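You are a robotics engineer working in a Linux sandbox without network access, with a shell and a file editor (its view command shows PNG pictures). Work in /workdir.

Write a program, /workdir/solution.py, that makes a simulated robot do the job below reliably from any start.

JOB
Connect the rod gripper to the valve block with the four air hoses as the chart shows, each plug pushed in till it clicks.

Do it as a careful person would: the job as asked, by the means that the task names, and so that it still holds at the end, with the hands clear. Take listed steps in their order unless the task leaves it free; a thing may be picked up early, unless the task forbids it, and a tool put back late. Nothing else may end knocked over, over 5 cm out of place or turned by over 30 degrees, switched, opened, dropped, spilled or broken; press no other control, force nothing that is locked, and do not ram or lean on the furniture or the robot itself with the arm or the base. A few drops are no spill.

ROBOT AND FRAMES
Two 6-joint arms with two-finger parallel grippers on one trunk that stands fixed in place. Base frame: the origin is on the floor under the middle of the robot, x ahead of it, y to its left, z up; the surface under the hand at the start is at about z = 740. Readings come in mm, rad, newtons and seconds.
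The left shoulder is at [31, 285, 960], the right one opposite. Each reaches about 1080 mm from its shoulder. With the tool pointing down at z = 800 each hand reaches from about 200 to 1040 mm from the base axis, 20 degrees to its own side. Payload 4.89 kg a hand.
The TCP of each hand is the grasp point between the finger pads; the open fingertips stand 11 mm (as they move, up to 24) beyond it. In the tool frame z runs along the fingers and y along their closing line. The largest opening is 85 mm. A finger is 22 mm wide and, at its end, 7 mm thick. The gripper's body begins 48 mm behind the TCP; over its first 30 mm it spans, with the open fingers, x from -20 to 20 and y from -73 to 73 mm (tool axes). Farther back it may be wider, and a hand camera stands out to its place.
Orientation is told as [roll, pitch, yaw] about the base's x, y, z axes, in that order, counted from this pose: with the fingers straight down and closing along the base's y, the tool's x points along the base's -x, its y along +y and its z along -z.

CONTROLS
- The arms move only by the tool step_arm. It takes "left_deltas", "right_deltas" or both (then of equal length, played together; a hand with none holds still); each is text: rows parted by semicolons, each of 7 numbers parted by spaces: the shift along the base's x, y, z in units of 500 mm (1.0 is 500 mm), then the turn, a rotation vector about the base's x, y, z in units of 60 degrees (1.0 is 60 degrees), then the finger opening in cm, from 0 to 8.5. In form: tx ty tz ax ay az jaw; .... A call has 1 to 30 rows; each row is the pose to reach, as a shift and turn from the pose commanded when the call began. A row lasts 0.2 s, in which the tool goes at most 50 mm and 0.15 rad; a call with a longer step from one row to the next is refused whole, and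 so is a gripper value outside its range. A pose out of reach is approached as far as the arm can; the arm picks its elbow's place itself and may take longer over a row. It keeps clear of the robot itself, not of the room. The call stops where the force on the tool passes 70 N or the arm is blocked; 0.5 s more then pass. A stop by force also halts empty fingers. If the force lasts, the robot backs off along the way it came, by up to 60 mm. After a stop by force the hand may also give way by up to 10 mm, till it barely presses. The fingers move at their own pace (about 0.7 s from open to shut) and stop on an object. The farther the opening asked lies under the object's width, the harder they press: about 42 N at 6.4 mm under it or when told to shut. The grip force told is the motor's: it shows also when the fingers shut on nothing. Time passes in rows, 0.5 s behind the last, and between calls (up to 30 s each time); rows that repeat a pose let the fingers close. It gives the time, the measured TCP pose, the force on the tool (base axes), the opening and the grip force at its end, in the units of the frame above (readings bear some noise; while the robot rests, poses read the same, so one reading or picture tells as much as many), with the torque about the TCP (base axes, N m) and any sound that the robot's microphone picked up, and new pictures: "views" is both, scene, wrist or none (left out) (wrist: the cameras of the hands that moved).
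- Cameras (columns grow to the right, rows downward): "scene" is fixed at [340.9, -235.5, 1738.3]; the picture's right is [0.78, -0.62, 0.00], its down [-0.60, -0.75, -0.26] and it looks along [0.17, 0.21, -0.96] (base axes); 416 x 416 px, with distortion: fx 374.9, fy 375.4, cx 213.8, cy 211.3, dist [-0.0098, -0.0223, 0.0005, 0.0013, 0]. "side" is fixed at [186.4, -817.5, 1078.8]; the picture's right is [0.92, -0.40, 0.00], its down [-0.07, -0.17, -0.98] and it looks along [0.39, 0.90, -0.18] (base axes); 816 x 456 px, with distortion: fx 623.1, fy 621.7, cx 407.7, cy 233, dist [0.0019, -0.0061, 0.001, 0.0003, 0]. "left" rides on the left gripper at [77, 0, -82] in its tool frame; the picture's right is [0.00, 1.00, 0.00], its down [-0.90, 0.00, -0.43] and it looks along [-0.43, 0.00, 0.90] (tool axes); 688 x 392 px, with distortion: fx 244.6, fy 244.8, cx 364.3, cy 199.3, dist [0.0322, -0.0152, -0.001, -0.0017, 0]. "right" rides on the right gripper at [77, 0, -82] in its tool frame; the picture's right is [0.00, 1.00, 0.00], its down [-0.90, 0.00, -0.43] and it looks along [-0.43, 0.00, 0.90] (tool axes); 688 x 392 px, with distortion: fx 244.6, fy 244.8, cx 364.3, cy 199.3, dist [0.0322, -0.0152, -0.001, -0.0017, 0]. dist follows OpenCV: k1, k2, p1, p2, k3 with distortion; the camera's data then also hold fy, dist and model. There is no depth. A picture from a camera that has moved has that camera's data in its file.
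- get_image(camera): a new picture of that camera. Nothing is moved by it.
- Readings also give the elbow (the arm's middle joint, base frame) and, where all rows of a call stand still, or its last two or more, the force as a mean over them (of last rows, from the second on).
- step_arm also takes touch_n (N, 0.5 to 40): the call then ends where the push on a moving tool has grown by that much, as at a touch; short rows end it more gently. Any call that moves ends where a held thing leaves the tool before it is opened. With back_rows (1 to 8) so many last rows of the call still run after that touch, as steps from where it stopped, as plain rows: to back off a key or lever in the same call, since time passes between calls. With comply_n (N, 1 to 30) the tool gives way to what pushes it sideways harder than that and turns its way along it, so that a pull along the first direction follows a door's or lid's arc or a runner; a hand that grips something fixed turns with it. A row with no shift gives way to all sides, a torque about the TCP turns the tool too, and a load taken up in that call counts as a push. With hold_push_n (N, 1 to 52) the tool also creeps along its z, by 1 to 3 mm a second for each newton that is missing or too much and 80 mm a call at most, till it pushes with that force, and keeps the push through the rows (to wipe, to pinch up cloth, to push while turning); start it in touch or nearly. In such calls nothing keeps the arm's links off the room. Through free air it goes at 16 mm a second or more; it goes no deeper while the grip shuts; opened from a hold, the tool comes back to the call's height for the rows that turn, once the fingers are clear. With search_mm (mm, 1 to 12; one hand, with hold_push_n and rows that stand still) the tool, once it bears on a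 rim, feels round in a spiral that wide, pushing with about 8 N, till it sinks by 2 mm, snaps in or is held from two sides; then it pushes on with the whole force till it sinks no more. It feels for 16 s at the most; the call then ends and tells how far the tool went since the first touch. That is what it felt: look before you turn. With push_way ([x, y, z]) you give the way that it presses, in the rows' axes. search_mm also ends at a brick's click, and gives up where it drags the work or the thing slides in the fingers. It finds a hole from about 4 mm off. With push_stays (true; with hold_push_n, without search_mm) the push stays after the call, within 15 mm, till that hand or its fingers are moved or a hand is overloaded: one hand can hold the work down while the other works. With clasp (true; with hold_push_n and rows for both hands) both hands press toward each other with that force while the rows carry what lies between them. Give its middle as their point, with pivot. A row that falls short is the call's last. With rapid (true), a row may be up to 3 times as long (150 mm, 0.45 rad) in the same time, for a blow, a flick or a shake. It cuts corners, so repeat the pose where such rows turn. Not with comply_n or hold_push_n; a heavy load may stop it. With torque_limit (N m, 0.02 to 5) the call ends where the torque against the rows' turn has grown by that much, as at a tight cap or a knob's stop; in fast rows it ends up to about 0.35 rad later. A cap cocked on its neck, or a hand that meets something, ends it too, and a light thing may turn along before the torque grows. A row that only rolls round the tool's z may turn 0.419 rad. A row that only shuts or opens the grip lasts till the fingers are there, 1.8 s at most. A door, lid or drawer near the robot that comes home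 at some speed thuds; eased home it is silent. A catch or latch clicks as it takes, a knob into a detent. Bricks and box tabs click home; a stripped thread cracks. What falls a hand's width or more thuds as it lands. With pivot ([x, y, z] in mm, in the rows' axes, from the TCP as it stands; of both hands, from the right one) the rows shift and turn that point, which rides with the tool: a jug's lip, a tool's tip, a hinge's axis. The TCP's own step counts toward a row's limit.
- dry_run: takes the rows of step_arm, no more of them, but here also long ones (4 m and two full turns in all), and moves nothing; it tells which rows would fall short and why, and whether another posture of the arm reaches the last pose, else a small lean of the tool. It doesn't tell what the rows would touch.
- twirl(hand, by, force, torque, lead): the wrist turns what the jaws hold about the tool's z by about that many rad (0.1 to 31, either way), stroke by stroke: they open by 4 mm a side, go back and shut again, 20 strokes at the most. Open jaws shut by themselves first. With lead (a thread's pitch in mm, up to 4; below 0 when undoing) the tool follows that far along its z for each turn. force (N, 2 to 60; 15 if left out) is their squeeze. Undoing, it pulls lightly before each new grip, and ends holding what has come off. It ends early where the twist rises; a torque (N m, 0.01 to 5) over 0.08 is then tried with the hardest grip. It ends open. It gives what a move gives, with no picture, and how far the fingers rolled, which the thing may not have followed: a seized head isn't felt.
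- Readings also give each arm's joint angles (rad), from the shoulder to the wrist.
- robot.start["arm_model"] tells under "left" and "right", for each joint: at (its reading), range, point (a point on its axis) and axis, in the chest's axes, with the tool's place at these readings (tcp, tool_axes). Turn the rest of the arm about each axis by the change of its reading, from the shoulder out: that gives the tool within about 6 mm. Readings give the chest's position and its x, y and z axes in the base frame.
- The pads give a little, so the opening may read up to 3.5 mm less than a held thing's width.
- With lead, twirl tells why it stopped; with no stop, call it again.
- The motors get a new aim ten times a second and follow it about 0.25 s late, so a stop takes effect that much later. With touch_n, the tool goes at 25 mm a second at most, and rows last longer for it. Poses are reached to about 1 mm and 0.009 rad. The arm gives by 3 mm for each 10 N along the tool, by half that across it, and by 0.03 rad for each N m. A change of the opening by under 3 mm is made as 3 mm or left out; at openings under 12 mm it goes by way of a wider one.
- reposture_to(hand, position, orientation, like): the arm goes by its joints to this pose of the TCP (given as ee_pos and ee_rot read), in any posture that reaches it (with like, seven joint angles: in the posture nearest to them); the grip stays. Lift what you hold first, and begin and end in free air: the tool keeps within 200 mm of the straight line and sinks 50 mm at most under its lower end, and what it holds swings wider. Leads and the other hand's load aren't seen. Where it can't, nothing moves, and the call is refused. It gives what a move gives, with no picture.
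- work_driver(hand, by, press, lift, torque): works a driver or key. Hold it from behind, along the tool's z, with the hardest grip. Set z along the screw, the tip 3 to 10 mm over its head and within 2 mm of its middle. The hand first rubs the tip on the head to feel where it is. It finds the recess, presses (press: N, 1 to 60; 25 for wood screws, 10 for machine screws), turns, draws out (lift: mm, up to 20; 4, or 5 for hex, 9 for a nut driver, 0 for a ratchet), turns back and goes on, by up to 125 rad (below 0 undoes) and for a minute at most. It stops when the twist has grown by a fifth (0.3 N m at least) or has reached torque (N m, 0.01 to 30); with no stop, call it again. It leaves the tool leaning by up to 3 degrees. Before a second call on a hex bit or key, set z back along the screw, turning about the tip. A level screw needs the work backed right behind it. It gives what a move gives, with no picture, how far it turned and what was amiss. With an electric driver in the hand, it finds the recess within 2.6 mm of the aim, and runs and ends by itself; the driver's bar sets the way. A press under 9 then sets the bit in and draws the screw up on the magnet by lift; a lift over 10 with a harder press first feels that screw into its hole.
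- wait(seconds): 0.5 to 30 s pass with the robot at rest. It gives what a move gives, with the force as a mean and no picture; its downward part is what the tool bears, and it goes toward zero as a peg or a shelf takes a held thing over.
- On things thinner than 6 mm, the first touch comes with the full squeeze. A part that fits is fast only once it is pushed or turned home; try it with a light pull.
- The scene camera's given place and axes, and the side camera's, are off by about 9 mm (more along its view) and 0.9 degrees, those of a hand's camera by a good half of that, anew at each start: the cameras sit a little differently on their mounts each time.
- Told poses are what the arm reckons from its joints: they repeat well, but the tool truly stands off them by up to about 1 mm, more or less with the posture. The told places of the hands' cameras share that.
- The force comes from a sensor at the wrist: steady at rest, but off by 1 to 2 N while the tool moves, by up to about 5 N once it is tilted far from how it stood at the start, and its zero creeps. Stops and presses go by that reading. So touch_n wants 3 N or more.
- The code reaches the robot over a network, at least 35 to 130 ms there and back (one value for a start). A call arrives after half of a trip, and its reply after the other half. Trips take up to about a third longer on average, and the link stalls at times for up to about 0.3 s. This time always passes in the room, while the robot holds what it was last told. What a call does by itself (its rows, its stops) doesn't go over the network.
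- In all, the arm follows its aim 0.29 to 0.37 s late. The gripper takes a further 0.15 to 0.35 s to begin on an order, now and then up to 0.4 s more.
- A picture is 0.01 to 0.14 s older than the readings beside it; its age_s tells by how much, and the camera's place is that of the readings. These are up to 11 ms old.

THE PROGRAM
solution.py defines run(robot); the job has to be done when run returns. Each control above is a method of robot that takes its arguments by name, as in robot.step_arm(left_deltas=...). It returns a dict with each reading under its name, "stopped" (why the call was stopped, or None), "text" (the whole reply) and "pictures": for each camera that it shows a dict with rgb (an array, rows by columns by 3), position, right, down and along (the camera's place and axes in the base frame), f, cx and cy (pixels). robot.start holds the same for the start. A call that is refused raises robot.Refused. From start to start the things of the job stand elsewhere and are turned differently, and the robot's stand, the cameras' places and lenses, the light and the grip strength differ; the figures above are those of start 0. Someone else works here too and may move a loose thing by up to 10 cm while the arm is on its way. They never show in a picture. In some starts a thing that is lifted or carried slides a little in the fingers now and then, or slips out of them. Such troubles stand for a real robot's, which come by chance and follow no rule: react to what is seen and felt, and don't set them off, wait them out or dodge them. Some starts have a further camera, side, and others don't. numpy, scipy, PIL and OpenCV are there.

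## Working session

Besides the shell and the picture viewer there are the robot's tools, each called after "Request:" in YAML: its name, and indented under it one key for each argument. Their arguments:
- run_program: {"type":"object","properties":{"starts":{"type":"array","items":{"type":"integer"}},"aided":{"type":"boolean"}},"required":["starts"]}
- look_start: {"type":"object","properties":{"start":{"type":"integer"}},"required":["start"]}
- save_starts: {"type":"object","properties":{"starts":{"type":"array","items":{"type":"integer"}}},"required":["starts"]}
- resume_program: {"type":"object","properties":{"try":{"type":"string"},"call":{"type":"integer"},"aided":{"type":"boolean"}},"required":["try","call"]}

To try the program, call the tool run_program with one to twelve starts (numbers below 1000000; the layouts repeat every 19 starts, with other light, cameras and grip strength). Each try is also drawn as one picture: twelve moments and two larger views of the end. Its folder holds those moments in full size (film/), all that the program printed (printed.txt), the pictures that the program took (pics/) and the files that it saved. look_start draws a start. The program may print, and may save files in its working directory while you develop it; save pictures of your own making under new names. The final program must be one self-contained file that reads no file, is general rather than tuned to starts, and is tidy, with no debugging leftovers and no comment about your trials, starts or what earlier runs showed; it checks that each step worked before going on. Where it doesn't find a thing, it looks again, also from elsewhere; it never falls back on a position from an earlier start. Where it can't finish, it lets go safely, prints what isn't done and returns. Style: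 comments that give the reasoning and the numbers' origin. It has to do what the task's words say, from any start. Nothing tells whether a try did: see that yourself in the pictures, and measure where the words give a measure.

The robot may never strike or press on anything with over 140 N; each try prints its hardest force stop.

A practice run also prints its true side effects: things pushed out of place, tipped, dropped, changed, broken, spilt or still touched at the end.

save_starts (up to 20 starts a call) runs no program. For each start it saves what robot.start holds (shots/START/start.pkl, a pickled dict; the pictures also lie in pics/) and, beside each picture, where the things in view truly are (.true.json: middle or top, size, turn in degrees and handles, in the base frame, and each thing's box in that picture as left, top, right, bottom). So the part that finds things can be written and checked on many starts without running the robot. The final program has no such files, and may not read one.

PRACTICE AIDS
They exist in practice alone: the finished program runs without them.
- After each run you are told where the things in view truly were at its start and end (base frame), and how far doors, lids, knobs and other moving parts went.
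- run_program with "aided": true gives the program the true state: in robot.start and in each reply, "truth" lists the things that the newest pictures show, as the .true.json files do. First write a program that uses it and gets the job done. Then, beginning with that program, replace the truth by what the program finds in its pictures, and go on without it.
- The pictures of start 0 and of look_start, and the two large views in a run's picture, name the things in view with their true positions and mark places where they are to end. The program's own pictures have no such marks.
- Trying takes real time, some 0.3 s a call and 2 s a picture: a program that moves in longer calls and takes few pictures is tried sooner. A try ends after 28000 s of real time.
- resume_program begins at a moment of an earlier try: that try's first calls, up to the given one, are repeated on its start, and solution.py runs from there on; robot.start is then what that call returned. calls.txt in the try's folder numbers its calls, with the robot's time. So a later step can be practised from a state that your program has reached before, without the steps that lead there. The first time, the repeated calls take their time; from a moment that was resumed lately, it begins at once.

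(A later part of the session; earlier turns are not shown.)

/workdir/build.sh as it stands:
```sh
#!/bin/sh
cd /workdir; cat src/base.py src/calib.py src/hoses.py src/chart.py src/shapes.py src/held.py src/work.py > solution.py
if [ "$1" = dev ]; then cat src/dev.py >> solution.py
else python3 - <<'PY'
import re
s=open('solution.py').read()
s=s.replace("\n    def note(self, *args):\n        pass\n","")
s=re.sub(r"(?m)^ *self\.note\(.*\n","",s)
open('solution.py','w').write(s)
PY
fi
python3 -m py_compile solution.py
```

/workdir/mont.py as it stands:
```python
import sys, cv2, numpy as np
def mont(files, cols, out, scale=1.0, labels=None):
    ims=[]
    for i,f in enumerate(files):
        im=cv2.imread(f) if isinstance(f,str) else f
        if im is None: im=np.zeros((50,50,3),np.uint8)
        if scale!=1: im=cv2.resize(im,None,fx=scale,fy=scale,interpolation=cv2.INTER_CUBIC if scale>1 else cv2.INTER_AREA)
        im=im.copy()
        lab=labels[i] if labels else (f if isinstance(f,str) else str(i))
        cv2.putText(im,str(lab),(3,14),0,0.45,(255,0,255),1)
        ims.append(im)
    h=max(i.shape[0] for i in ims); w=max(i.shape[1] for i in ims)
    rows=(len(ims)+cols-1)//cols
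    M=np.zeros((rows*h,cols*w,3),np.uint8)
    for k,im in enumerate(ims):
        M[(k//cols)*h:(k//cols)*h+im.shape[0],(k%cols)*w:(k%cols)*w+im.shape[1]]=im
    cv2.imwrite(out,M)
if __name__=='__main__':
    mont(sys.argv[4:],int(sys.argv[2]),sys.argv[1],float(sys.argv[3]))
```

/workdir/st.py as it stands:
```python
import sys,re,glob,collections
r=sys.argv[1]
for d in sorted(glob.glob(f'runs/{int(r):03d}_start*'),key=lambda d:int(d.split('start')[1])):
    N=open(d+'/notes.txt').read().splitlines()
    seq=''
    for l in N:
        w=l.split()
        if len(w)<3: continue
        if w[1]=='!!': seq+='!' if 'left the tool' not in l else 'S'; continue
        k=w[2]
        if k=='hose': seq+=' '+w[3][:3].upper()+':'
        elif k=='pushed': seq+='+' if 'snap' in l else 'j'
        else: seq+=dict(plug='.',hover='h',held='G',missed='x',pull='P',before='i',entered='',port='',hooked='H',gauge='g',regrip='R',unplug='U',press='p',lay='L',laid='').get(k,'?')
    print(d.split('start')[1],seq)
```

Request:
run_program:
  starts: [4009,4010,4012,4013,4015,4016,4018,4021,4024,4027]
  aided: true

```text
start 4009: the program ran to its end; ended at 615 s after 353 calls; force stops 0; side effects: none; picture: runs/030_start4009/film.png
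truly, at the start (base frame, mm): blue air hose middle [420.0, -87.0, 745.0]; blue hose plug middle [552.0, -45.0, 747.0], turned -82.0 degrees; blue hose plug middle [553.0, -92.0, 747.0], turned -81.0 degrees; yellow air hose middle [499.0, 233.0, 743.0]; yellow hose plug middle [634.0, 217.0, 747.0], turned -106.0 degrees; yellow hose plug middle [623.0, 176.0, 747.0], turned -106.0 degrees; red air hose middle [435.0, 65.0, 743.0]; red hose plug middle [569.0, 40.0, 747.0], turned -109.0 degrees; red hose plug middle [555.0, 0.0, 747.0], turned -109.0 degrees; black air hose middle [455.0, -151.0, 745.0]; black hose plug middle [582.0, -194.0, 747.0], turned -117.0 degrees; black hose plug middle [573.0, -210.0, 747.0], turned -109.0 degrees; hose chart middle [896.0, -37.0, 928.0], turned -87.0 degrees
truly, at the end (base frame, mm): blue air hose middle [544.0, -30.0, 773.0]; blue hose plug middle [657.0, 119.0, 786.0], turned -90.0 degrees; blue hose plug middle [657.0, -181.0, 786.0], turned -91.0 degrees; yellow air hose middle [528.0, -13.0, 764.0]; yellow hose plug middle [657.0, 81.0, 786.0], turned -89.0 degrees; yellow hose plug middle [657.0, -105.0, 786.0], turned -91.0 degrees; red air hose middle [538.0, -88.0, 764.0]; red hose plug middle [657.0, 43.0, 786.0], turned -90.0 degrees; red hose plug middle [657.0, -219.0, 786.0], turned -91.0 degrees; black air hose middle [527.0, -64.0, 765.0]; black hose plug middle [657.0, 5.0, 786.0], turned -90.0 degrees; black hose plug middle [657.0, -143.0, 786.0], turned -90.0 degrees
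All four hoses are connected.

start 4010: the program ran to its end; ended at 809 s after 413 calls; force stops 0; side effects: none; picture: runs/030_start4010/film.png
truly, at the start (base frame, mm): blue air hose middle [461.0, -104.0, 745.0]; blue hose plug middle [597.0, -100.0, 747.0], turned -97.0 degrees; blue hose plug middle [591.0, -141.0, 747.0], turned -98.0 degrees; yellow air hose middle [409.0, 173.0, 743.0]; yellow hose plug middle [534.0, 120.0, 747.0], turned -122.0 degrees; yellow hose plug middle [512.0, 84.0, 747.0], turned -122.0 degrees; red air hose middle [455.0, -43.0, 745.0]; red hose plug middle [588.0, -8.0, 747.0], turned -84.0 degrees; red hose plug middle [589.0, -48.0, 747.0], turned -83.0 degrees; black air hose middle [380.0, -224.0, 743.0]; black hose plug middle [515.0, -229.0, 747.0], turned -101.0 degrees; black hose plug middle [507.0, -270.0, 747.0], turned -101.0 degrees; hose chart middle [890.0, 65.0, 928.0], turned -85.0 degrees
truly, at the end (base frame, mm): blue air hose middle [543.0, -31.0, 773.0]; blue hose plug middle [657.0, 118.0, 786.0], turned -89.0 degrees; blue hose plug middle [657.0, -181.0, 786.0], turned -91.0 degrees; yellow air hose middle [529.0, -10.0, 763.0]; yellow hose plug middle [657.0, 81.0, 786.0], turned -89.0 degrees; yellow hose plug middle [657.0, -105.0, 786.0], turned -91.0 degrees; red air hose middle [537.0, -87.0, 769.0]; red hose plug middle [657.0, 42.0, 786.0], turned -89.0 degrees; red hose plug middle [657.0, -219.0, 786.0], turned -91.0 degrees; black air hose middle [527.0, -68.0, 763.0]; black hose plug middle [657.0, 5.0, 786.0], turned -89.0 degrees; black hose plug middle [657.0, -143.0, 786.0], turned -91.0 degrees; hose chart middle [890.0, 65.0, 928.0], turned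 -85.0 degrees
All four hoses are connected.

start 4012: the program ran to its end; ended at 616 s after 367 calls; force stops 0; side effects: none; picture: runs/030_start4012/film.png
truly, at the start (base frame, mm): blue air hose middle [333.0, 21.0, 743.0]; blue hose plug middle [453.0, 61.0, 747.0], turned -85.0 degrees; blue hose plug middle [471.0, 44.0, 747.0], turned -75.0 degrees; yellow air hose middle [341.0, 288.0, 743.0]; yellow hose plug middle [476.0, 298.0, 747.0], turned -95.0 degrees; yellow hose plug middle [473.0, 256.0, 747.0], turned -95.0 degrees; red air hose middle [344.0, 174.0, 745.0]; red hose plug middle [474.0, 174.0, 748.0], turned 96.0 degrees; red hose plug middle [449.0, 100.0, 747.0], turned 51.0 degrees; black air hose middle [315.0, -103.0, 743.0]; black hose plug middle [434.0, -38.0, 747.0], turned -70.0 degrees; black hose plug middle [448.0, -78.0, 747.0], turned -70.0 degrees; hose chart middle [846.0, 97.0, 928.0], turned -91.0 degrees
truly, at the end (base frame, mm): blue air hose middle [494.0, 123.0, 773.0]; blue hose plug middle [607.0, 269.0, 786.0], turned -90.0 degrees; blue hose plug middle [607.0, -31.0, 786.0], turned -91.0 degrees; yellow air hose middle [478.0, 138.0, 766.0]; yellow hose plug middle [607.0, 231.0, 786.0], turned -89.0 degrees; yellow hose plug middle [607.0, 45.0, 786.0], turned -90.0 degrees; red air hose middle [489.0, 62.0, 767.0]; red hose plug middle [607.0, -69.0, 786.0], turned 89.0 degrees; red hose plug middle [607.0, 193.0, 786.0], turned 91.0 degrees; black air hose middle [477.0, 78.0, 765.0]; black hose plug middle [607.0, 155.0, 786.0], turned -90.0 degrees; black hose plug middle [607.0, 7.0, 786.0], turned -91.0 degrees
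All four hoses are connected.

start 4013: the program ran to its end; ended at 541 s after 342 calls; force stops 0; side effects: none; picture: runs/030_start4013/film.png
truly, at the start (base frame, mm): blue air hose middle [413.0, -36.0, 748.0]; blue hose plug middle [552.0, -32.0, 747.0], turned -96.0 degrees; blue hose plug middle [537.0, -92.0, 747.0], turned -105.0 degrees; yellow air hose middle [392.0, 222.0, 743.0]; yellow hose plug middle [523.0, 186.0, 747.0], turned -114.0 degrees; yellow hose plug middle [505.0, 148.0, 747.0], turned -114.0 degrees; red air hose middle [404.0, -9.0, 743.0]; red hose plug middle [519.0, 63.0, 747.0], turned -65.0 degrees; red hose plug middle [522.0, 48.0, 747.0], turned -54.0 degrees; black air hose middle [476.0, -203.0, 743.0]; black hose plug middle [605.0, -242.0, 747.0], turned -115.0 degrees; black hose plug middle [587.0, -280.0, 747.0], turned -115.0 degrees; hose chart middle [825.0, -82.0, 928.0], turned -93.0 degrees
truly, at the end (base frame, mm): blue air hose middle [498.0, 7.0, 766.0]; blue hose plug middle [606.0, 168.0, 786.0], turned -88.0 degrees; blue hose plug middle [607.0, -131.0, 786.0], turned -91.0 degrees; yellow air hose middle [478.0, 37.0, 765.0]; yellow hose plug middle [607.0, 131.0, 786.0], turned -89.0 degrees; yellow hose plug middle [607.0, -55.0, 786.0], turned -91.0 degrees; red air hose middle [486.0, -34.0, 772.0]; red hose plug middle [607.0, 93.0, 786.0], turned -90.0 degrees; red hose plug middle [607.0, -169.0, 786.0], turned -90.0 degrees; black air hose middle [476.0, -17.0, 766.0]; black hose plug middle [607.0, 55.0, 786.0], turned -90.0 degrees; black hose plug middle [607.0, -93.0, 786.0], turned -91.0 degrees; hose chart middle [825.0, -82.0, 928.0], turned -93.0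 degrees
All four hoses are connected.

start 4015: the program ran to its end; ended at 643 s after 359 calls; force stops 0; side effects: none; picture: runs/030_start4015/film.png
truly, at the start (base frame, mm): blue air hose middle [377.0, 35.0, 743.0]; blue hose plug middle [495.0, 101.0, 747.0], turned -70.0 degrees; blue hose plug middle [509.0, 62.0, 747.0], turned -70.0 degrees; yellow air hose middle [416.0, 338.0, 743.0]; yellow hose plug middle [540.0, 393.0, 747.0], turned -75.0 degrees; yellow hose plug middle [551.0, 352.0, 747.0], turned -75.0 degrees; red air hose middle [382.0, 194.0, 743.0]; red hose plug middle [517.0, 189.0, 747.0], turned -101.0 degrees; red hose plug middle [509.0, 147.0, 747.0], turned -101.0 degrees; black air hose middle [286.0, -147.0, 743.0]; black hose plug middle [404.0, -81.0, 747.0], turned -70.0 degrees; black hose plug middle [419.0, -121.0, 747.0], turned -70.0 degrees; hose chart middle [807.0, 158.0, 928.0], turned -89.0 degrees
truly, at the end (base frame, mm): blue air hose middle [444.0, 118.0, 776.0]; blue hose plug middle [557.0, 268.0, 786.0], turned -89.0 degrees; blue hose plug middle [557.0, -31.0, 786.0], turned -91.0 degrees; yellow air hose middle [428.0, 138.0, 768.0]; yellow hose plug middle [557.0, 231.0, 786.0], turned -89.0 degrees; yellow hose plug middle [557.0, 45.0, 786.0], turned -91.0 degrees; red air hose middle [437.0, 62.0, 769.0]; red hose plug middle [557.0, 193.0, 786.0], turned -89.0 degrees; red hose plug middle [557.0, -69.0, 786.0], turned -91.0 degrees; black air hose middle [427.0, 81.0, 763.0]; black hose plug middle [557.0, 155.0, 786.0], turned -90.0 degrees; black hose plug middle [557.0, 7.0, 786.0], turned -90.0 degrees
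All four hoses are connected.

start 4016: the program ran to its end; ended at 567 s after 353 calls; force stops 0; side effects: none; picture: runs/030_start4016/film.png
truly, at the start (base frame, mm): blue air hose middle [273.0, 8.0, 743.0]; blue hose plug middle [408.0, 51.0, 747.0], turned -84.0 degrees; blue hose plug middle [406.0, -32.0, 747.0], turned -94.0 degrees; yellow air hose middle [370.0, 229.0, 743.0]; yellow hose plug middle [504.0, 251.0, 747.0], turned -90.0 degrees; yellow hose plug middle [504.0, 209.0, 747.0], turned -90.0 degrees; red air hose middle [333.0, 20.0, 745.0]; red hose plug middle [460.0, 74.0, 747.0], turned -78.0 degrees; red hose plug middle [474.0, -4.0, 747.0], turned -90.0 degrees; black air hose middle [353.0, -230.0, 743.0]; black hose plug middle [487.0, -209.0, 747.0], turned -90.0 degrees; black hose plug middle [487.0, -251.0, 747.0], turned -90.0 degrees; hose chart middle [787.0, -29.0, 928.0], turned -95.0 degrees
truly, at the end (base frame, mm): blue air hose middle [445.0, 21.0, 773.0]; blue hose plug middle [557.0, 169.0, 786.0], turned -90.0 degrees; blue hose plug middle [557.0, -131.0, 786.0], turned -91.0 degrees; yellow air hose middle [428.0, 38.0, 765.0]; yellow hose plug middle [557.0, 131.0, 786.0], turned -90.0 degrees; yellow hose plug middle [557.0, -55.0, 786.0], turned -91.0 degrees; red air hose middle [437.0, -38.0, 764.0]; red hose plug middle [556.0, 92.0, 786.0], turned -88.0 degrees; red hose plug middle [556.0, -169.0, 786.0], turned -92.0 degrees; black air hose middle [427.0, -18.0, 765.0]; black hose plug middle [557.0, 55.0, 786.0], turned -89.0 degrees; black hose plug middle [557.0, -93.0, 786.0], turned -90.0 degrees
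All four hoses are connected.

start 4018: the program ran to its end; ended at 639 s after 367 calls; force stops 0; side effects: none; picture: runs/030_start4018/film.png
truly, at the start (base frame, mm): blue air hose middle [370.0, -47.0, 743.0]; blue hose plug middle [501.0, -89.0, 747.0], turned -118.0 degrees; blue hose plug middle [480.0, -120.0, 747.0], turned -111.0 degrees; yellow air hose middle [408.0, 152.0, 743.0]; yellow hose plug middle [543.0, 139.0, 747.0], turned -104.0 degrees; yellow hose plug middle [532.0, 98.0, 747.0], turned -104.0 degrees; red air hose middle [412.0, 15.0, 746.0]; red hose plug middle [546.0, 46.0, 747.0], turned -83.0 degrees; red hose plug middle [545.0, 10.0, 747.0], turned -82.0 degrees; black air hose middle [486.0, -168.0, 743.0]; black hose plug middle [601.0, -96.0, 747.0], turned -67.0 degrees; black hose plug middle [617.0, -135.0, 747.0], turned -67.0 degrees; hose chart middle [871.0, -81.0, 928.0], turned -90.0 degrees
truly, at the end (base frame, mm): blue air hose middle [544.0, -33.0, 775.0]; blue hose plug middle [657.0, 119.0, 786.0], turned -89.0 degrees; blue hose plug middle [657.0, -181.0, 786.0], turned -90.0 degrees; yellow air hose middle [528.0, -14.0, 765.0]; yellow hose plug middle [657.0, 81.0, 786.0], turned -89.0 degrees; yellow hose plug middle [657.0, -105.0, 786.0], turned -91.0 degrees; red air hose middle [538.0, -85.0, 771.0]; red hose plug middle [657.0, 43.0, 786.0], turned -89.0 degrees; red hose plug middle [657.0, -219.0, 786.0], turned -90.0 degrees; black air hose middle [527.0, -70.0, 763.0]; black hose plug middle [657.0, 5.0, 786.0], turned -90.0 degrees; black hose plug middle [656.0, -143.0, 785.0], turned -90.0 degrees; hose chart middle [871.0, -81.0, 928.0], turned -90.0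 degrees
All four hoses are connected.

start 4021: the program ran to its end; ended at 485 s after 296 calls; force stops 0; side effects: none; picture: runs/030_start4021/film.png
truly, at the start (base frame, mm): blue air hose middle [521.0, -51.0, 743.0]; blue hose plug middle [655.0, -70.0, 747.0], turned -107.0 degrees; blue hose plug middle [642.0, -110.0, 747.0], turned -107.0 degrees; yellow air hose middle [535.0, 239.0, 743.0]; yellow hose plug middle [655.0, 303.0, 747.0], turned -70.0 degrees; yellow hose plug middle [669.0, 264.0, 747.0], turned -70.0 degrees; red air hose middle [524.0, 129.0, 743.0]; red hose plug middle [649.0, 181.0, 747.0], turned -76.0 degrees; red hose plug middle [659.0, 140.0, 747.0], turned -76.0 degrees; black air hose middle [407.0, -248.0, 743.0]; black hose plug middle [517.0, -169.0, 747.0], turned -63.0 degrees; black hose plug middle [536.0, -207.0, 747.0], turned -63.0 degrees; hose chart middle [928.0, -49.0, 928.0], turned -92.0 degrees
truly, at the end (base frame, mm): blue air hose middle [595.0, 18.0, 763.0]; blue hose plug middle [707.0, 168.0, 785.0], turned -88.0 degrees; blue hose plug middle [707.0, -131.0, 786.0], turned -91.0 degrees; yellow air hose middle [578.0, 38.0, 766.0]; yellow hose plug middle [707.0, 131.0, 786.0], turned -89.0 degrees; yellow hose plug middle [707.0, -55.0, 786.0], turned -90.0 degrees; red air hose middle [587.0, -37.0, 771.0]; red hose plug middle [707.0, 93.0, 786.0], turned -90.0 degrees; red hose plug middle [707.0, -169.0, 786.0], turned -90.0 degrees; black air hose middle [577.0, -17.0, 764.0]; black hose plug middle [707.0, 55.0, 786.0], turned -90.0 degrees; black hose plug middle [707.0, -93.0, 786.0], turned -91.0 degrees; hose chart middle [928.0, -49.0, 928.0],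 turned -92.0 degrees
All four hoses are connected.

start 4024: the program ran to its end; ended at 674 s after 383 calls; force stops 0; side effects: none; picture: runs/030_start4024/film.png
truly, at the start (base frame, mm): blue air hose middle [400.0, -10.0, 746.0]; blue hose plug middle [545.0, -11.0, 749.0], turned -104.0 degrees; blue hose plug middle [503.0, -109.0, 747.0], turned -120.0 degrees; yellow air hose middle [512.0, 351.0, 743.0]; yellow hose plug middle [648.0, 363.0, 747.0], turned -94.0 degrees; yellow hose plug middle [645.0, 321.0, 747.0], turned -94.0 degrees; red air hose middle [431.0, -36.0, 745.0]; red hose plug middle [524.0, 69.0, 747.0], turned -50.0 degrees; red hose plug middle [554.0, 19.0, 747.0], turned -56.0 degrees; black air hose middle [523.0, -222.0, 743.0]; black hose plug middle [655.0, -193.0, 747.0], turned -87.0 degrees; black hose plug middle [657.0, -235.0, 747.0], turned -87.0 degrees; hose chart middle [833.0, 90.0, 928.0], turned -92.0 degrees
truly, at the end (base frame, mm): blue air hose middle [495.0, 69.0, 764.0]; blue hose plug middle [607.0, 218.0, 786.0], turned -89.0 degrees; blue hose plug middle [607.0, -81.0, 786.0], turned -91.0 degrees; yellow air hose middle [478.0, 89.0, 765.0]; yellow hose plug middle [607.0, 181.0, 786.0], turned -90.0 degrees; yellow hose plug middle [607.0, -5.0, 786.0], turned -91.0 degrees; red air hose middle [488.0, 12.0, 764.0]; red hose plug middle [607.0, 142.0, 786.0], turned -89.0 degrees; red hose plug middle [607.0, -119.0, 786.0], turned -91.0 degrees; black air hose middle [476.0, 32.0, 767.0]; black hose plug middle [607.0, 105.0, 786.0], turned -90.0 degrees; black hose plug middle [607.0, -43.0, 786.0], turned -90.0 degrees; hose chart middle [833.0, 90.0, 928.0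], turned -92.0 degrees
All four hoses are connected.

start 4027: the program ran to its end; ended at 615 s after 330 calls; force stops 0; side effects: none; picture: runs/030_start4027/film.png
truly, at the start (base frame, mm): blue air hose middle [478.0, -143.0, 743.0]; blue hose plug middle [610.0, -109.0, 747.0], turned -85.0 degrees; blue hose plug middle [613.0, -151.0, 747.0], turned -85.0 degrees; yellow air hose middle [490.0, 173.0, 745.0]; yellow hose plug middle [619.0, 156.0, 749.0], turned 89.0 degrees; yellow hose plug middle [611.0, 120.0, 747.0], turned 63.0 degrees; red air hose middle [530.0, 82.0, 743.0]; red hose plug middle [657.0, 45.0, 747.0], turned -116.0 degrees; red hose plug middle [651.0, 17.0, 747.0], turned -111.0 degrees; black air hose middle [564.0, -342.0, 743.0]; black hose plug middle [699.0, -333.0, 747.0], turned -95.0 degrees; black hose plug middle [696.0, -375.0, 747.0], turned -95.0 degrees; hose chart middle [960.0, -85.0, 928.0], turned -88.0 degrees
truly, at the end (base frame, mm): blue air hose middle [595.0, -81.0, 764.0]; blue hose plug middle [707.0, 68.0, 786.0], turned -88.0 degrees; blue hose plug middle [707.0, -231.0, 786.0], turned -91.0 degrees; yellow air hose middle [579.0, -61.0, 768.0]; yellow hose plug middle [706.0, -155.0, 786.0], turned 89.0 degrees; yellow hose plug middle [707.0, 31.0, 786.0], turned 90.0 degrees; red air hose middle [587.0, -137.0, 774.0]; red hose plug middle [706.0, -269.0, 786.0], turned 89.0 degrees; red hose plug middle [707.0, -7.0, 786.0], turned 90.0 degrees; black air hose middle [576.0, -121.0, 766.0]; black hose plug middle [707.0, -45.0, 786.0], turned -89.0 degrees; black hose plug middle [707.0, -193.0, 786.0], turned -90.0 degrees
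All four hoses are connected.
```

```bash
cd /workdir && ./build.sh && cmp solution.py final_v9.py && cmp solution.py runs/028_start1019/solution.py && echo same && python3 st.py 30; grep -h DROP runs/030_*/notes.txt | awk '{print $NF}' | sort | uniq -c | tr '\n' ' '; grep -h '!!' runs/030_*/notes.txt | cut -c1-150 | head
```

```text
same
4009  RED:.hG.hG DRO:L.hGgi+gi+ YEL:.hG.hG DRO:gL.hGgi+gij+ BLA:...PL BLA:.hG.hGgij+gi+ BLU:...PL BLU:.hG.hGgi+gij+
4010  YEL:.hG.hG.hGgi+gij+ BLA:.hG.hG DRO:.hGgi+gij+ BLU:...PL DRO:! RED:...PL RED:.hG.hGgi+gi+ BLU:.hGL.hL.hL. BLU:.hGL.hGgij+gi+
4012  RED:.hGL. DRO:hGL.hG DRO:gL.hGgij+gij+ BLA:.hG.hGgi+gij+ YEL:.hG.hGgij+gij+ BLU:...PL BLU:...PL BLU:.hG.hGgi+gij+
4013  BLU:.hG.hG DRO:gij+ BLU:.hGgRGgi+ YEL:.hG DRO:.hG.hGgij+gij+ RED:...PL BLA:..hG.hG.hGgi+gi+ RED:.hG.hGgij+gi+
4015  BLU:.hG.hGgi+ DRO:g BLU:.U!L DRO:! BLA:.hG.hGgi+gij+ RED:.hGL.hGgij+gi+ BLU:...PL YEL:..hGL.hGgi+gi+ BLU:.hG.hGgi+gij+
4016  RED:.hG.h.hGgi+gij+ BLU:.hGL DRO:!H BLA:.hG.hGgi+gij+ YEL:.hG.hGgij+gij+ BLU:..h..PL BLU:.hG.hG.hG.hG DRO:.hGgij+gij+
4018  BLA:.hG.hG DRO:gL.hGgi+gij+ YEL:.hG.hGgi+gi+ RED:...PL BLU:...PL DRO:! BLU:...PL RED:.hG.hGgi+gij+ BLU:.hGL.hGgi+gi+
4021  BLU:.hG.hGgij+gi+ RED:.hGL DRO:! BLA:.hG.hGgi+gij+ RED:.hx...PL DRO:! YEL:.hG.hGgij+gij+ RED:.hG.hGgi+gij+
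4024  RED:.hGL DRO:! RED:...PL BLU:..hG.hGgij+ DRO: BLU:.U!L.hGgij+gij+ RED:.hG.hGgi+gi+ YEL:..hGL.hGgijjjgi+gi+ BLA:..hG.hGgi+gi+
4027  BLU:.hG.hGgi+gi+ RED:.hGL DRO:! YEL:.hGL.hG DRO:gi+ YEL:.hGgi+ RED:...PL BLA:..hGL.hGgij+gi+ RED:.hG.hGgi+gi+
      1 z1112       1 z1222       2 z1295       1 z1310       1 z803       3 z804       1 z812       1 z813       1 z831       5 z832       1 z890       1 z917       1 z983 178 !! ['open_up', 'lay_out', 'go'] stopped None heard thud
80 !! ['get_hold', 'unplug', 'go'] stopped None heard pop
87 !! ['connect', 'lay_out', 'go'] stopped None heard thud
94 !! ['lay_out', 'hoist', 'carry'] stopped None heard thud
212 !! ['lay_out', 'hoist', 'carry'] stopped None heard thud
87 !! ['lay_out', 'hoist', 'carry'] stopped None heard thud
180 !! ['open_up', 'lay_out', 'go'] stopped None heard thud
37 !! ['lay_out', 'hoist', 'carry'] stopped None heard thud
136 !! ['get_hold', 'unplug', 'go'] stopped None heard pop
88 !! ['connect', 'lay_out', 'go'] stopped None heard thud
```

Request:
run_program:
  starts: [50008,50009,50011,50012,50015,50017,50022,50023,50024,50026]

```text
start 50008: the program ran to its end; ended at 514 s after 261 calls; force stops 0; side effects: none; picture: runs/031_start50008/film.png
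truly, at the start (base frame, mm): blue air hose middle [420.0, -87.0, 745.0]; blue hose plug middle [552.0, -45.0, 747.0], turned -82.0 degrees; blue hose plug middle [553.0, -92.0, 747.0], turned -81.0 degrees; yellow air hose middle [499.0, 233.0, 743.0]; yellow hose plug middle [634.0, 217.0, 747.0], turned -106.0 degrees; yellow hose plug middle [623.0, 176.0, 747.0], turned -106.0 degrees; red air hose middle [435.0, 65.0, 743.0]; red hose plug middle [569.0, 40.0, 747.0], turned -109.0 degrees; red hose plug middle [555.0, 0.0, 747.0], turned -109.0 degrees; black air hose middle [455.0, -151.0, 745.0]; black hose plug middle [582.0, -194.0, 747.0], turned -117.0 degrees; black hose plug middle [573.0, -210.0, 747.0], turned -109.0 degrees; hose chart middle [896.0, -37.0, 928.0], turned -87.0 degrees
truly, at the end (base frame, mm): blue air hose middle [544.0, -30.0, 769.0]; blue hose plug middle [657.0, 118.0, 786.0], turned -89.0 degrees; blue hose plug middle [657.0, -181.0, 786.0], turned -91.0 degrees; yellow air hose middle [529.0, -12.0, 763.0]; yellow hose plug middle [657.0, 80.0, 786.0], turned -89.0 degrees; yellow hose plug middle [657.0, -105.0, 786.0], turned -91.0 degrees; red air hose middle [537.0, -87.0, 764.0]; red hose plug middle [657.0, 42.0, 786.0], turned -89.0 degrees; red hose plug middle [657.0, -219.0, 786.0], turned -92.0 degrees; black air hose middle [526.0, -65.0, 769.0]; black hose plug middle [657.0, 5.0, 786.0], turned -90.0 degrees; black hose plug middle [657.0, -143.0, 786.0], turned -90.0 degrees
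All four hoses are connected.

start 50009: the program ran to its end; ended at 502 s after 268 calls; force stops 0; side effects: none; picture: runs/031_start50009/film.png
truly, at the start (base frame, mm): blue air hose middle [461.0, -104.0, 745.0]; blue hose plug middle [597.0, -100.0, 747.0], turned -97.0 degrees; blue hose plug middle [591.0, -141.0, 747.0], turned -98.0 degrees; yellow air hose middle [409.0, 173.0, 743.0]; yellow hose plug middle [534.0, 120.0, 747.0], turned -122.0 degrees; yellow hose plug middle [512.0, 84.0, 747.0], turned -122.0 degrees; red air hose middle [455.0, -43.0, 745.0]; red hose plug middle [588.0, -8.0, 747.0], turned -84.0 degrees; red hose plug middle [589.0, -48.0, 747.0], turned -83.0 degrees; black air hose middle [380.0, -224.0, 743.0]; black hose plug middle [515.0, -229.0, 747.0], turned -101.0 degrees; black hose plug middle [507.0, -270.0, 747.0], turned -101.0 degrees; hose chart middle [890.0, 65.0, 928.0], turned -85.0 degrees
truly, at the end (base frame, mm): blue air hose middle [544.0, -31.0, 768.0]; blue hose plug middle [657.0, 118.0, 786.0], turned -89.0 degrees; blue hose plug middle [657.0, -181.0, 786.0], turned -92.0 degrees; yellow air hose middle [529.0, -13.0, 761.0]; yellow hose plug middle [657.0, 81.0, 786.0], turned -90.0 degrees; yellow hose plug middle [657.0, -105.0, 786.0], turned -91.0 degrees; red air hose middle [537.0, -86.0, 767.0]; red hose plug middle [657.0, 43.0, 786.0], turned -90.0 degrees; red hose plug middle [657.0, -219.0, 786.0], turned -91.0 degrees; black air hose middle [532.0, -61.0, 782.0]; black hose plug middle [657.0, 5.0, 786.0], turned -90.0 degrees; black hose plug middle [657.0, -143.0, 786.0], turned -91.0 degrees; hose chart middle [890.0, 65.0, 928.0], turned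 -85.0 degrees
All four hoses are connected.

start 50011: the program ran to its end; ended at 721 s after 369 calls; force stops 0; side effects: none; picture: runs/031_start50011/film.png
truly, at the start (base frame, mm): blue air hose middle [333.0, 21.0, 743.0]; blue hose plug middle [453.0, 61.0, 747.0], turned -85.0 degrees; blue hose plug middle [471.0, 44.0, 747.0], turned -75.0 degrees; yellow air hose middle [341.0, 288.0, 743.0]; yellow hose plug middle [476.0, 298.0, 747.0], turned -95.0 degrees; yellow hose plug middle [473.0, 256.0, 747.0], turned -95.0 degrees; red air hose middle [344.0, 174.0, 745.0]; red hose plug middle [474.0, 174.0, 748.0], turned 96.0 degrees; red hose plug middle [449.0, 100.0, 747.0], turned 51.0 degrees; black air hose middle [315.0, -103.0, 743.0]; black hose plug middle [434.0, -38.0, 747.0], turned -70.0 degrees; black hose plug middle [448.0, -78.0, 747.0], turned -70.0 degrees; hose chart middle [846.0, 97.0, 928.0], turned -91.0 degrees
truly, at the end (base frame, mm): blue air hose middle [494.0, 117.0, 773.0]; blue hose plug middle [607.0, 269.0, 786.0], turned -90.0 degrees; blue hose plug middle [607.0, -31.0, 786.0], turned -90.0 degrees; yellow air hose middle [478.0, 136.0, 765.0]; yellow hose plug middle [607.0, 231.0, 786.0], turned -89.0 degrees; yellow hose plug middle [607.0, 45.0, 786.0], turned -91.0 degrees; red air hose middle [488.0, 62.0, 767.0]; red hose plug middle [607.0, -69.0, 786.0], turned 89.0 degrees; red hose plug middle [607.0, 192.0, 786.0], turned 91.0 degrees; black air hose middle [477.0, 81.0, 765.0]; black hose plug middle [607.0, 155.0, 786.0], turned -90.0 degrees; black hose plug middle [607.0, 7.0, 786.0], turned -90.0 degrees
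All four hoses are connected.

start 50012: the program ran to its end; ended at 459 s after 251 calls; force stops 0; side effects: none; picture: runs/031_start50012/film.png
truly, at the start (base frame, mm): blue air hose middle [413.0, -36.0, 748.0]; blue hose plug middle [552.0, -32.0, 747.0], turned -96.0 degrees; blue hose plug middle [537.0, -92.0, 747.0], turned -105.0 degrees; yellow air hose middle [392.0, 222.0, 743.0]; yellow hose plug middle [523.0, 186.0, 747.0], turned -114.0 degrees; yellow hose plug middle [505.0, 148.0, 747.0], turned -114.0 degrees; red air hose middle [404.0, -9.0, 743.0]; red hose plug middle [519.0, 63.0, 747.0], turned -65.0 degrees; red hose plug middle [522.0, 48.0, 747.0], turned -54.0 degrees; black air hose middle [476.0, -203.0, 743.0]; black hose plug middle [605.0, -242.0, 747.0], turned -115.0 degrees; black hose plug middle [587.0, -280.0, 747.0], turned -115.0 degrees; hose chart middle [825.0, -82.0, 928.0], turned -93.0 degrees
truly, at the end (base frame, mm): blue air hose middle [498.0, 7.0, 769.0]; blue hose plug middle [607.0, 168.0, 786.0], turned -87.0 degrees; blue hose plug middle [607.0, -131.0, 786.0], turned -91.0 degrees; yellow air hose middle [478.0, 38.0, 765.0]; yellow hose plug middle [607.0, 130.0, 786.0], turned -89.0 degrees; yellow hose plug middle [607.0, -55.0, 786.0], turned -91.0 degrees; red air hose middle [488.0, -29.0, 769.0]; red hose plug middle [607.0, 93.0, 786.0], turned -90.0 degrees; red hose plug middle [607.0, -169.0, 786.0], turned -91.0 degrees; black air hose middle [476.0, -18.0, 770.0]; black hose plug middle [607.0, 55.0, 786.0], turned -90.0 degrees; black hose plug middle [607.0, -93.0, 786.0], turned -90.0 degrees; hose chart middle [825.0, -82.0, 928.0], turned -93.0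 degrees
All four hoses are connected.

start 50015: the program ran to its end; ended at 481 s after 272 calls; force stops 0; side effects: none; picture: runs/031_start50015/film.png
truly, at the start (base frame, mm): blue air hose middle [273.0, 8.0, 743.0]; blue hose plug middle [408.0, 51.0, 747.0], turned -84.0 degrees; blue hose plug middle [406.0, -32.0, 747.0], turned -94.0 degrees; yellow air hose middle [370.0, 229.0, 743.0]; yellow hose plug middle [504.0, 251.0, 747.0], turned -90.0 degrees; yellow hose plug middle [504.0, 209.0, 747.0], turned -90.0 degrees; red air hose middle [333.0, 20.0, 745.0]; red hose plug middle [460.0, 74.0, 747.0], turned -78.0 degrees; red hose plug middle [474.0, -4.0, 747.0], turned -90.0 degrees; black air hose middle [353.0, -230.0, 743.0]; black hose plug middle [487.0, -209.0, 747.0], turned -90.0 degrees; black hose plug middle [487.0, -251.0, 747.0], turned -90.0 degrees; hose chart middle [787.0, -29.0, 928.0], turned -95.0 degrees
truly, at the end (base frame, mm): blue air hose middle [444.0, 18.0, 774.0]; blue hose plug middle [557.0, 169.0, 786.0], turned -90.0 degrees; blue hose plug middle [557.0, -131.0, 786.0], turned -90.0 degrees; yellow air hose middle [429.0, 37.0, 764.0]; yellow hose plug middle [557.0, 131.0, 786.0], turned -90.0 degrees; yellow hose plug middle [557.0, -55.0, 786.0], turned -90.0 degrees; red air hose middle [438.0, -39.0, 764.0]; red hose plug middle [557.0, 93.0, 786.0], turned -90.0 degrees; red hose plug middle [557.0, -169.0, 786.0], turned -91.0 degrees; black air hose middle [426.0, -19.0, 765.0]; black hose plug middle [557.0, 55.0, 786.0], turned -90.0 degrees; black hose plug middle [557.0, -93.0, 786.0], turned -90.0 degrees
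All four hoses are connected.

start 50017: the program ran to its end; ended at 485 s after 251 calls; force stops 0; side effects: none; picture: runs/031_start50017/film.png
truly, at the start (base frame, mm): blue air hose middle [370.0, -47.0, 743.0]; blue hose plug middle [501.0, -89.0, 747.0], turned -118.0 degrees; blue hose plug middle [480.0, -120.0, 747.0], turned -111.0 degrees; yellow air hose middle [408.0, 152.0, 743.0]; yellow hose plug middle [543.0, 139.0, 747.0], turned -104.0 degrees; yellow hose plug middle [532.0, 98.0, 747.0], turned -104.0 degrees; red air hose middle [412.0, 15.0, 746.0]; red hose plug middle [546.0, 46.0, 747.0], turned -83.0 degrees; red hose plug middle [545.0, 10.0, 747.0], turned -82.0 degrees; black air hose middle [486.0, -168.0, 743.0]; black hose plug middle [601.0, -96.0, 747.0], turned -67.0 degrees; black hose plug middle [617.0, -135.0, 747.0], turned -67.0 degrees; hose chart middle [871.0, -81.0, 928.0], turned -90.0 degrees
truly, at the end (base frame, mm): blue air hose middle [545.0, -33.0, 779.0]; blue hose plug middle [657.0, -181.0, 786.0], turned 90.0 degrees; blue hose plug middle [657.0, 119.0, 786.0], turned 90.0 degrees; yellow air hose middle [528.0, -11.0, 765.0]; yellow hose plug middle [657.0, 81.0, 786.0], turned -89.0 degrees; yellow hose plug middle [657.0, -105.0, 786.0], turned -91.0 degrees; red air hose middle [536.0, -88.0, 771.0]; red hose plug middle [657.0, 42.0, 786.0], turned -89.0 degrees; red hose plug middle [657.0, -219.0, 786.0], turned -91.0 degrees; black air hose middle [527.0, -68.0, 763.0]; black hose plug middle [657.0, 5.0, 786.0], turned -89.0 degrees; black hose plug middle [657.0, -143.0, 786.0], turned -91.0 degrees; hose chart middle [871.0, -81.0, 928.0], turned -90.0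 degrees
All four hoses are connected.

start 50022: the program ran to its end; ended at 416 s after 234 calls; force stops 0; side effects: none; picture: runs/031_start50022/film.png
truly, at the start (base frame, mm): blue air hose middle [280.0, -71.0, 743.0]; blue hose plug middle [400.0, -42.0, 747.0], turned -92.0 degrees; blue hose plug middle [423.0, -72.0, 747.0], turned -84.0 degrees; yellow air hose middle [299.0, 114.0, 743.0]; yellow hose plug middle [426.0, 162.0, 747.0], turned -78.0 degrees; yellow hose plug middle [434.0, 121.0, 747.0], turned -78.0 degrees; red air hose middle [344.0, 6.0, 743.0]; red hose plug middle [477.0, 3.0, 747.0], turned -94.0 degrees; red hose plug middle [474.0, -39.0, 747.0], turned -95.0 degrees; black air hose middle [303.0, -222.0, 743.0]; black hose plug middle [432.0, -181.0, 747.0], turned -81.0 degrees; black hose plug middle [439.0, -222.0, 747.0], turned -81.0 degrees; hose chart middle [788.0, -109.0, 928.0], turned -86.0 degrees
truly, at the end (base frame, mm): blue air hose middle [445.0, -31.0, 764.0]; blue hose plug middle [557.0, 118.0, 786.0], turned -89.0 degrees; blue hose plug middle [557.0, -181.0, 786.0], turned -91.0 degrees; yellow air hose middle [428.0, -12.0, 767.0]; yellow hose plug middle [557.0, 81.0, 786.0], turned -89.0 degrees; yellow hose plug middle [557.0, -105.0, 786.0], turned -90.0 degrees; red air hose middle [438.0, -83.0, 764.0]; red hose plug middle [557.0, 42.0, 786.0], turned -89.0 degrees; red hose plug middle [557.0, -219.0, 786.0], turned -91.0 degrees; black air hose middle [427.0, -67.0, 765.0]; black hose plug middle [557.0, 5.0, 786.0], turned -90.0 degrees; black hose plug middle [557.0, -143.0, 786.0], turned -90.0 degrees; hose chart middle [788.0, -109.0, 928.0], turned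 -86.0 degrees
All four hoses are connected.

start 50023: the program ran to its end; ended at 505 s after 274 calls; force stops 0; side effects: none; picture: runs/031_start50023/film.png
truly, at the start (base frame, mm): blue air hose middle [400.0, -10.0, 746.0]; blue hose plug middle [545.0, -11.0, 749.0], turned -104.0 degrees; blue hose plug middle [503.0, -109.0, 747.0], turned -120.0 degrees; yellow air hose middle [512.0, 351.0, 743.0]; yellow hose plug middle [648.0, 363.0, 747.0], turned -94.0 degrees; yellow hose plug middle [645.0, 321.0, 747.0], turned -94.0 degrees; red air hose middle [431.0, -36.0, 745.0]; red hose plug middle [524.0, 69.0, 747.0], turned -50.0 degrees; red hose plug middle [554.0, 19.0, 747.0], turned -56.0 degrees; black air hose middle [523.0, -222.0, 743.0]; black hose plug middle [655.0, -193.0, 747.0], turned -87.0 degrees; black hose plug middle [657.0, -235.0, 747.0], turned -87.0 degrees; hose chart middle [833.0, 90.0, 928.0], turned -92.0 degrees
truly, at the end (base frame, mm): blue air hose middle [495.0, 69.0, 766.0]; blue hose plug middle [607.0, 219.0, 786.0], turned -90.0 degrees; blue hose plug middle [607.0, -81.0, 786.0], turned -91.0 degrees; yellow air hose middle [478.0, 89.0, 766.0]; yellow hose plug middle [607.0, 181.0, 785.0], turned -90.0 degrees; yellow hose plug middle [607.0, -5.0, 786.0], turned -90.0 degrees; red air hose middle [488.0, 12.0, 763.0]; red hose plug middle [607.0, 142.0, 786.0], turned -89.0 degrees; red hose plug middle [607.0, -119.0, 786.0], turned -91.0 degrees; black air hose middle [476.0, 32.0, 768.0]; black hose plug middle [607.0, 105.0, 786.0], turned -90.0 degrees; black hose plug middle [607.0, -43.0, 786.0], turned -90.0 degrees; hose chart middle [833.0, 90.0, 928.0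], turned -92.0 degrees
All four hoses are connected.

start 50024: the program ran to its end; ended at 409 s after 226 calls; force stops 0; side effects: none; picture: runs/031_start50024/film.png
truly, at the start (base frame, mm): blue air hose middle [357.0, -19.0, 743.0]; blue hose plug middle [492.0, -18.0, 747.0], turned -99.0 degrees; blue hose plug middle [486.0, -59.0, 747.0], turned -99.0 degrees; yellow air hose middle [441.0, 214.0, 746.0]; yellow hose plug middle [566.0, 259.0, 747.0], turned -79.0 degrees; yellow hose plug middle [574.0, 241.0, 747.0], turned -71.0 degrees; red air hose middle [359.0, 131.0, 745.0]; red hose plug middle [487.0, 123.0, 747.0], turned -107.0 degrees; red hose plug middle [492.0, 91.0, 747.0], turned -96.0 degrees; black air hose middle [382.0, -219.0, 743.0]; black hose plug middle [517.0, -223.0, 747.0], turned -101.0 degrees; black hose plug middle [510.0, -265.0, 747.0], turned -101.0 degrees; hose chart middle [807.0, -10.0, 928.0], turned -93.0 degrees
truly, at the end (base frame, mm): blue air hose middle [445.0, 20.0, 764.0]; blue hose plug middle [557.0, 168.0, 786.0], turned -89.0 degrees; blue hose plug middle [557.0, -131.0, 786.0], turned -91.0 degrees; yellow air hose middle [428.0, 39.0, 768.0]; yellow hose plug middle [557.0, 131.0, 786.0], turned -90.0 degrees; yellow hose plug middle [557.0, -55.0, 786.0], turned -90.0 degrees; red air hose middle [437.0, -38.0, 769.0]; red hose plug middle [557.0, 93.0, 786.0], turned -89.0 degrees; red hose plug middle [557.0, -169.0, 786.0], turned -90.0 degrees; black air hose middle [427.0, -20.0, 764.0]; black hose plug middle [557.0, 55.0, 786.0], turned -90.0 degrees; black hose plug middle [557.0, -93.0, 786.0], turned -90.0 degrees
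All four hoses are connected.

start 50026: the program ran to its end; ended at 517 s after 249 calls; force stops 0; side effects: none; picture: runs/031_start50026/film.png
truly, at the start (base frame, mm): blue air hose middle [478.0, -143.0, 743.0]; blue hose plug middle [610.0, -109.0, 747.0], turned -85.0 degrees; blue hose plug middle [614.0, -151.0, 747.0], turned -85.0 degrees; yellow air hose middle [490.0, 173.0, 745.0]; yellow hose plug middle [619.0, 156.0, 749.0], turned 89.0 degrees; yellow hose plug middle [611.0, 120.0, 747.0], turned 63.0 degrees; red air hose middle [530.0, 82.0, 743.0]; red hose plug middle [657.0, 45.0, 747.0], turned -116.0 degrees; red hose plug middle [651.0, 17.0, 747.0], turned -111.0 degrees; black air hose middle [564.0, -342.0, 743.0]; black hose plug middle [700.0, -333.0, 747.0], turned -95.0 degrees; black hose plug middle [696.0, -375.0, 747.0], turned -95.0 degrees
truly, at the end (base frame, mm): blue air hose middle [595.0, -80.0, 764.0]; blue hose plug middle [707.0, 69.0, 786.0], turned -88.0 degrees; blue hose plug middle [707.0, -230.0, 786.0], turned -92.0 degrees; yellow air hose middle [579.0, -63.0, 768.0]; yellow hose plug middle [707.0, -155.0, 785.0], turned 90.0 degrees; yellow hose plug middle [707.0, 31.0, 786.0], turned 91.0 degrees; red air hose middle [588.0, -139.0, 764.0]; red hose plug middle [706.0, -7.0, 786.0], turned -90.0 degrees; red hose plug middle [707.0, -269.0, 786.0], turned -91.0 degrees; black air hose middle [576.0, -121.0, 767.0]; black hose plug middle [707.0, -45.0, 786.0], turned -90.0 degrees; black hose plug middle [707.0, -193.0, 786.0], turned -90.0 degrees
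All four hoses are connected.
```

```bash
cd /workdir && cmp solution.py final_v9.py && python3 - <<'E'
import glob,cv2
from mont import mont
D=sorted(glob.glob('runs/031_*'))
mont([cv2.resize(cv2.imread(sorted(glob.glob(d+'/film/*'))[-1])[:,120:520],(300,300)) for d in D],5,'v/a.png',1,[d[-5:] for d in D])
E
```

```text
(no output)
```

View /workdir/v/a.png

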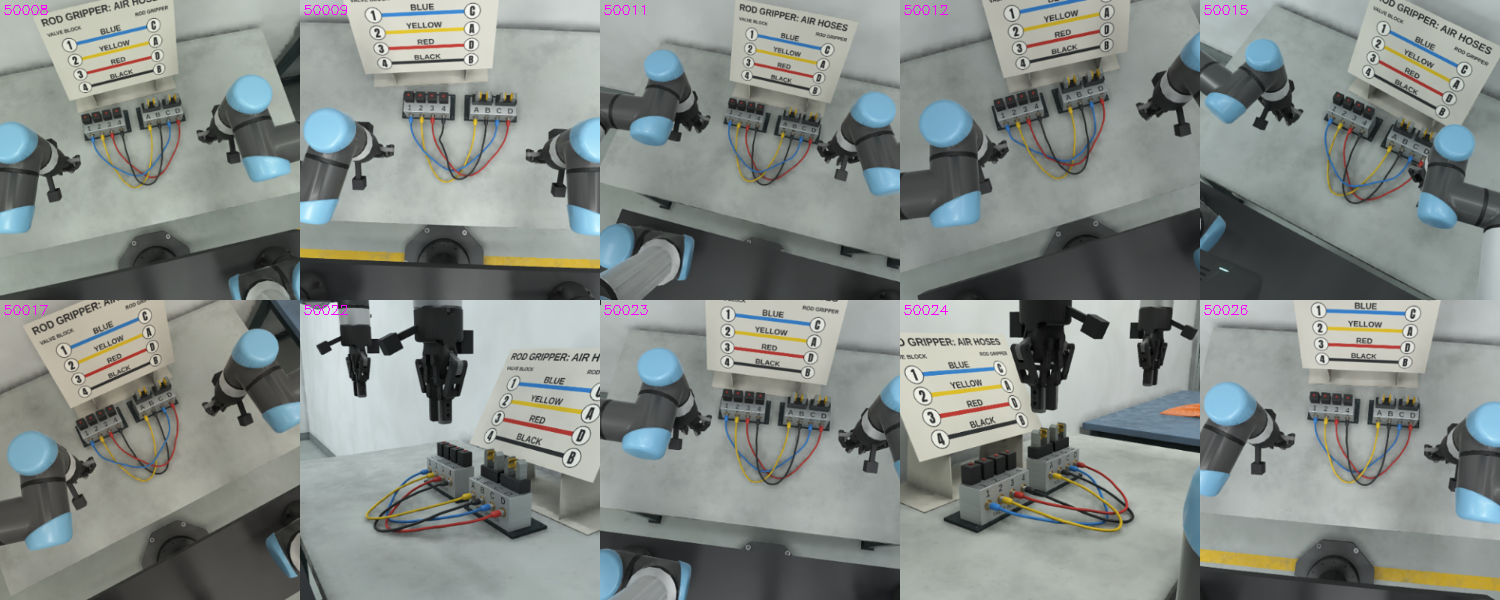

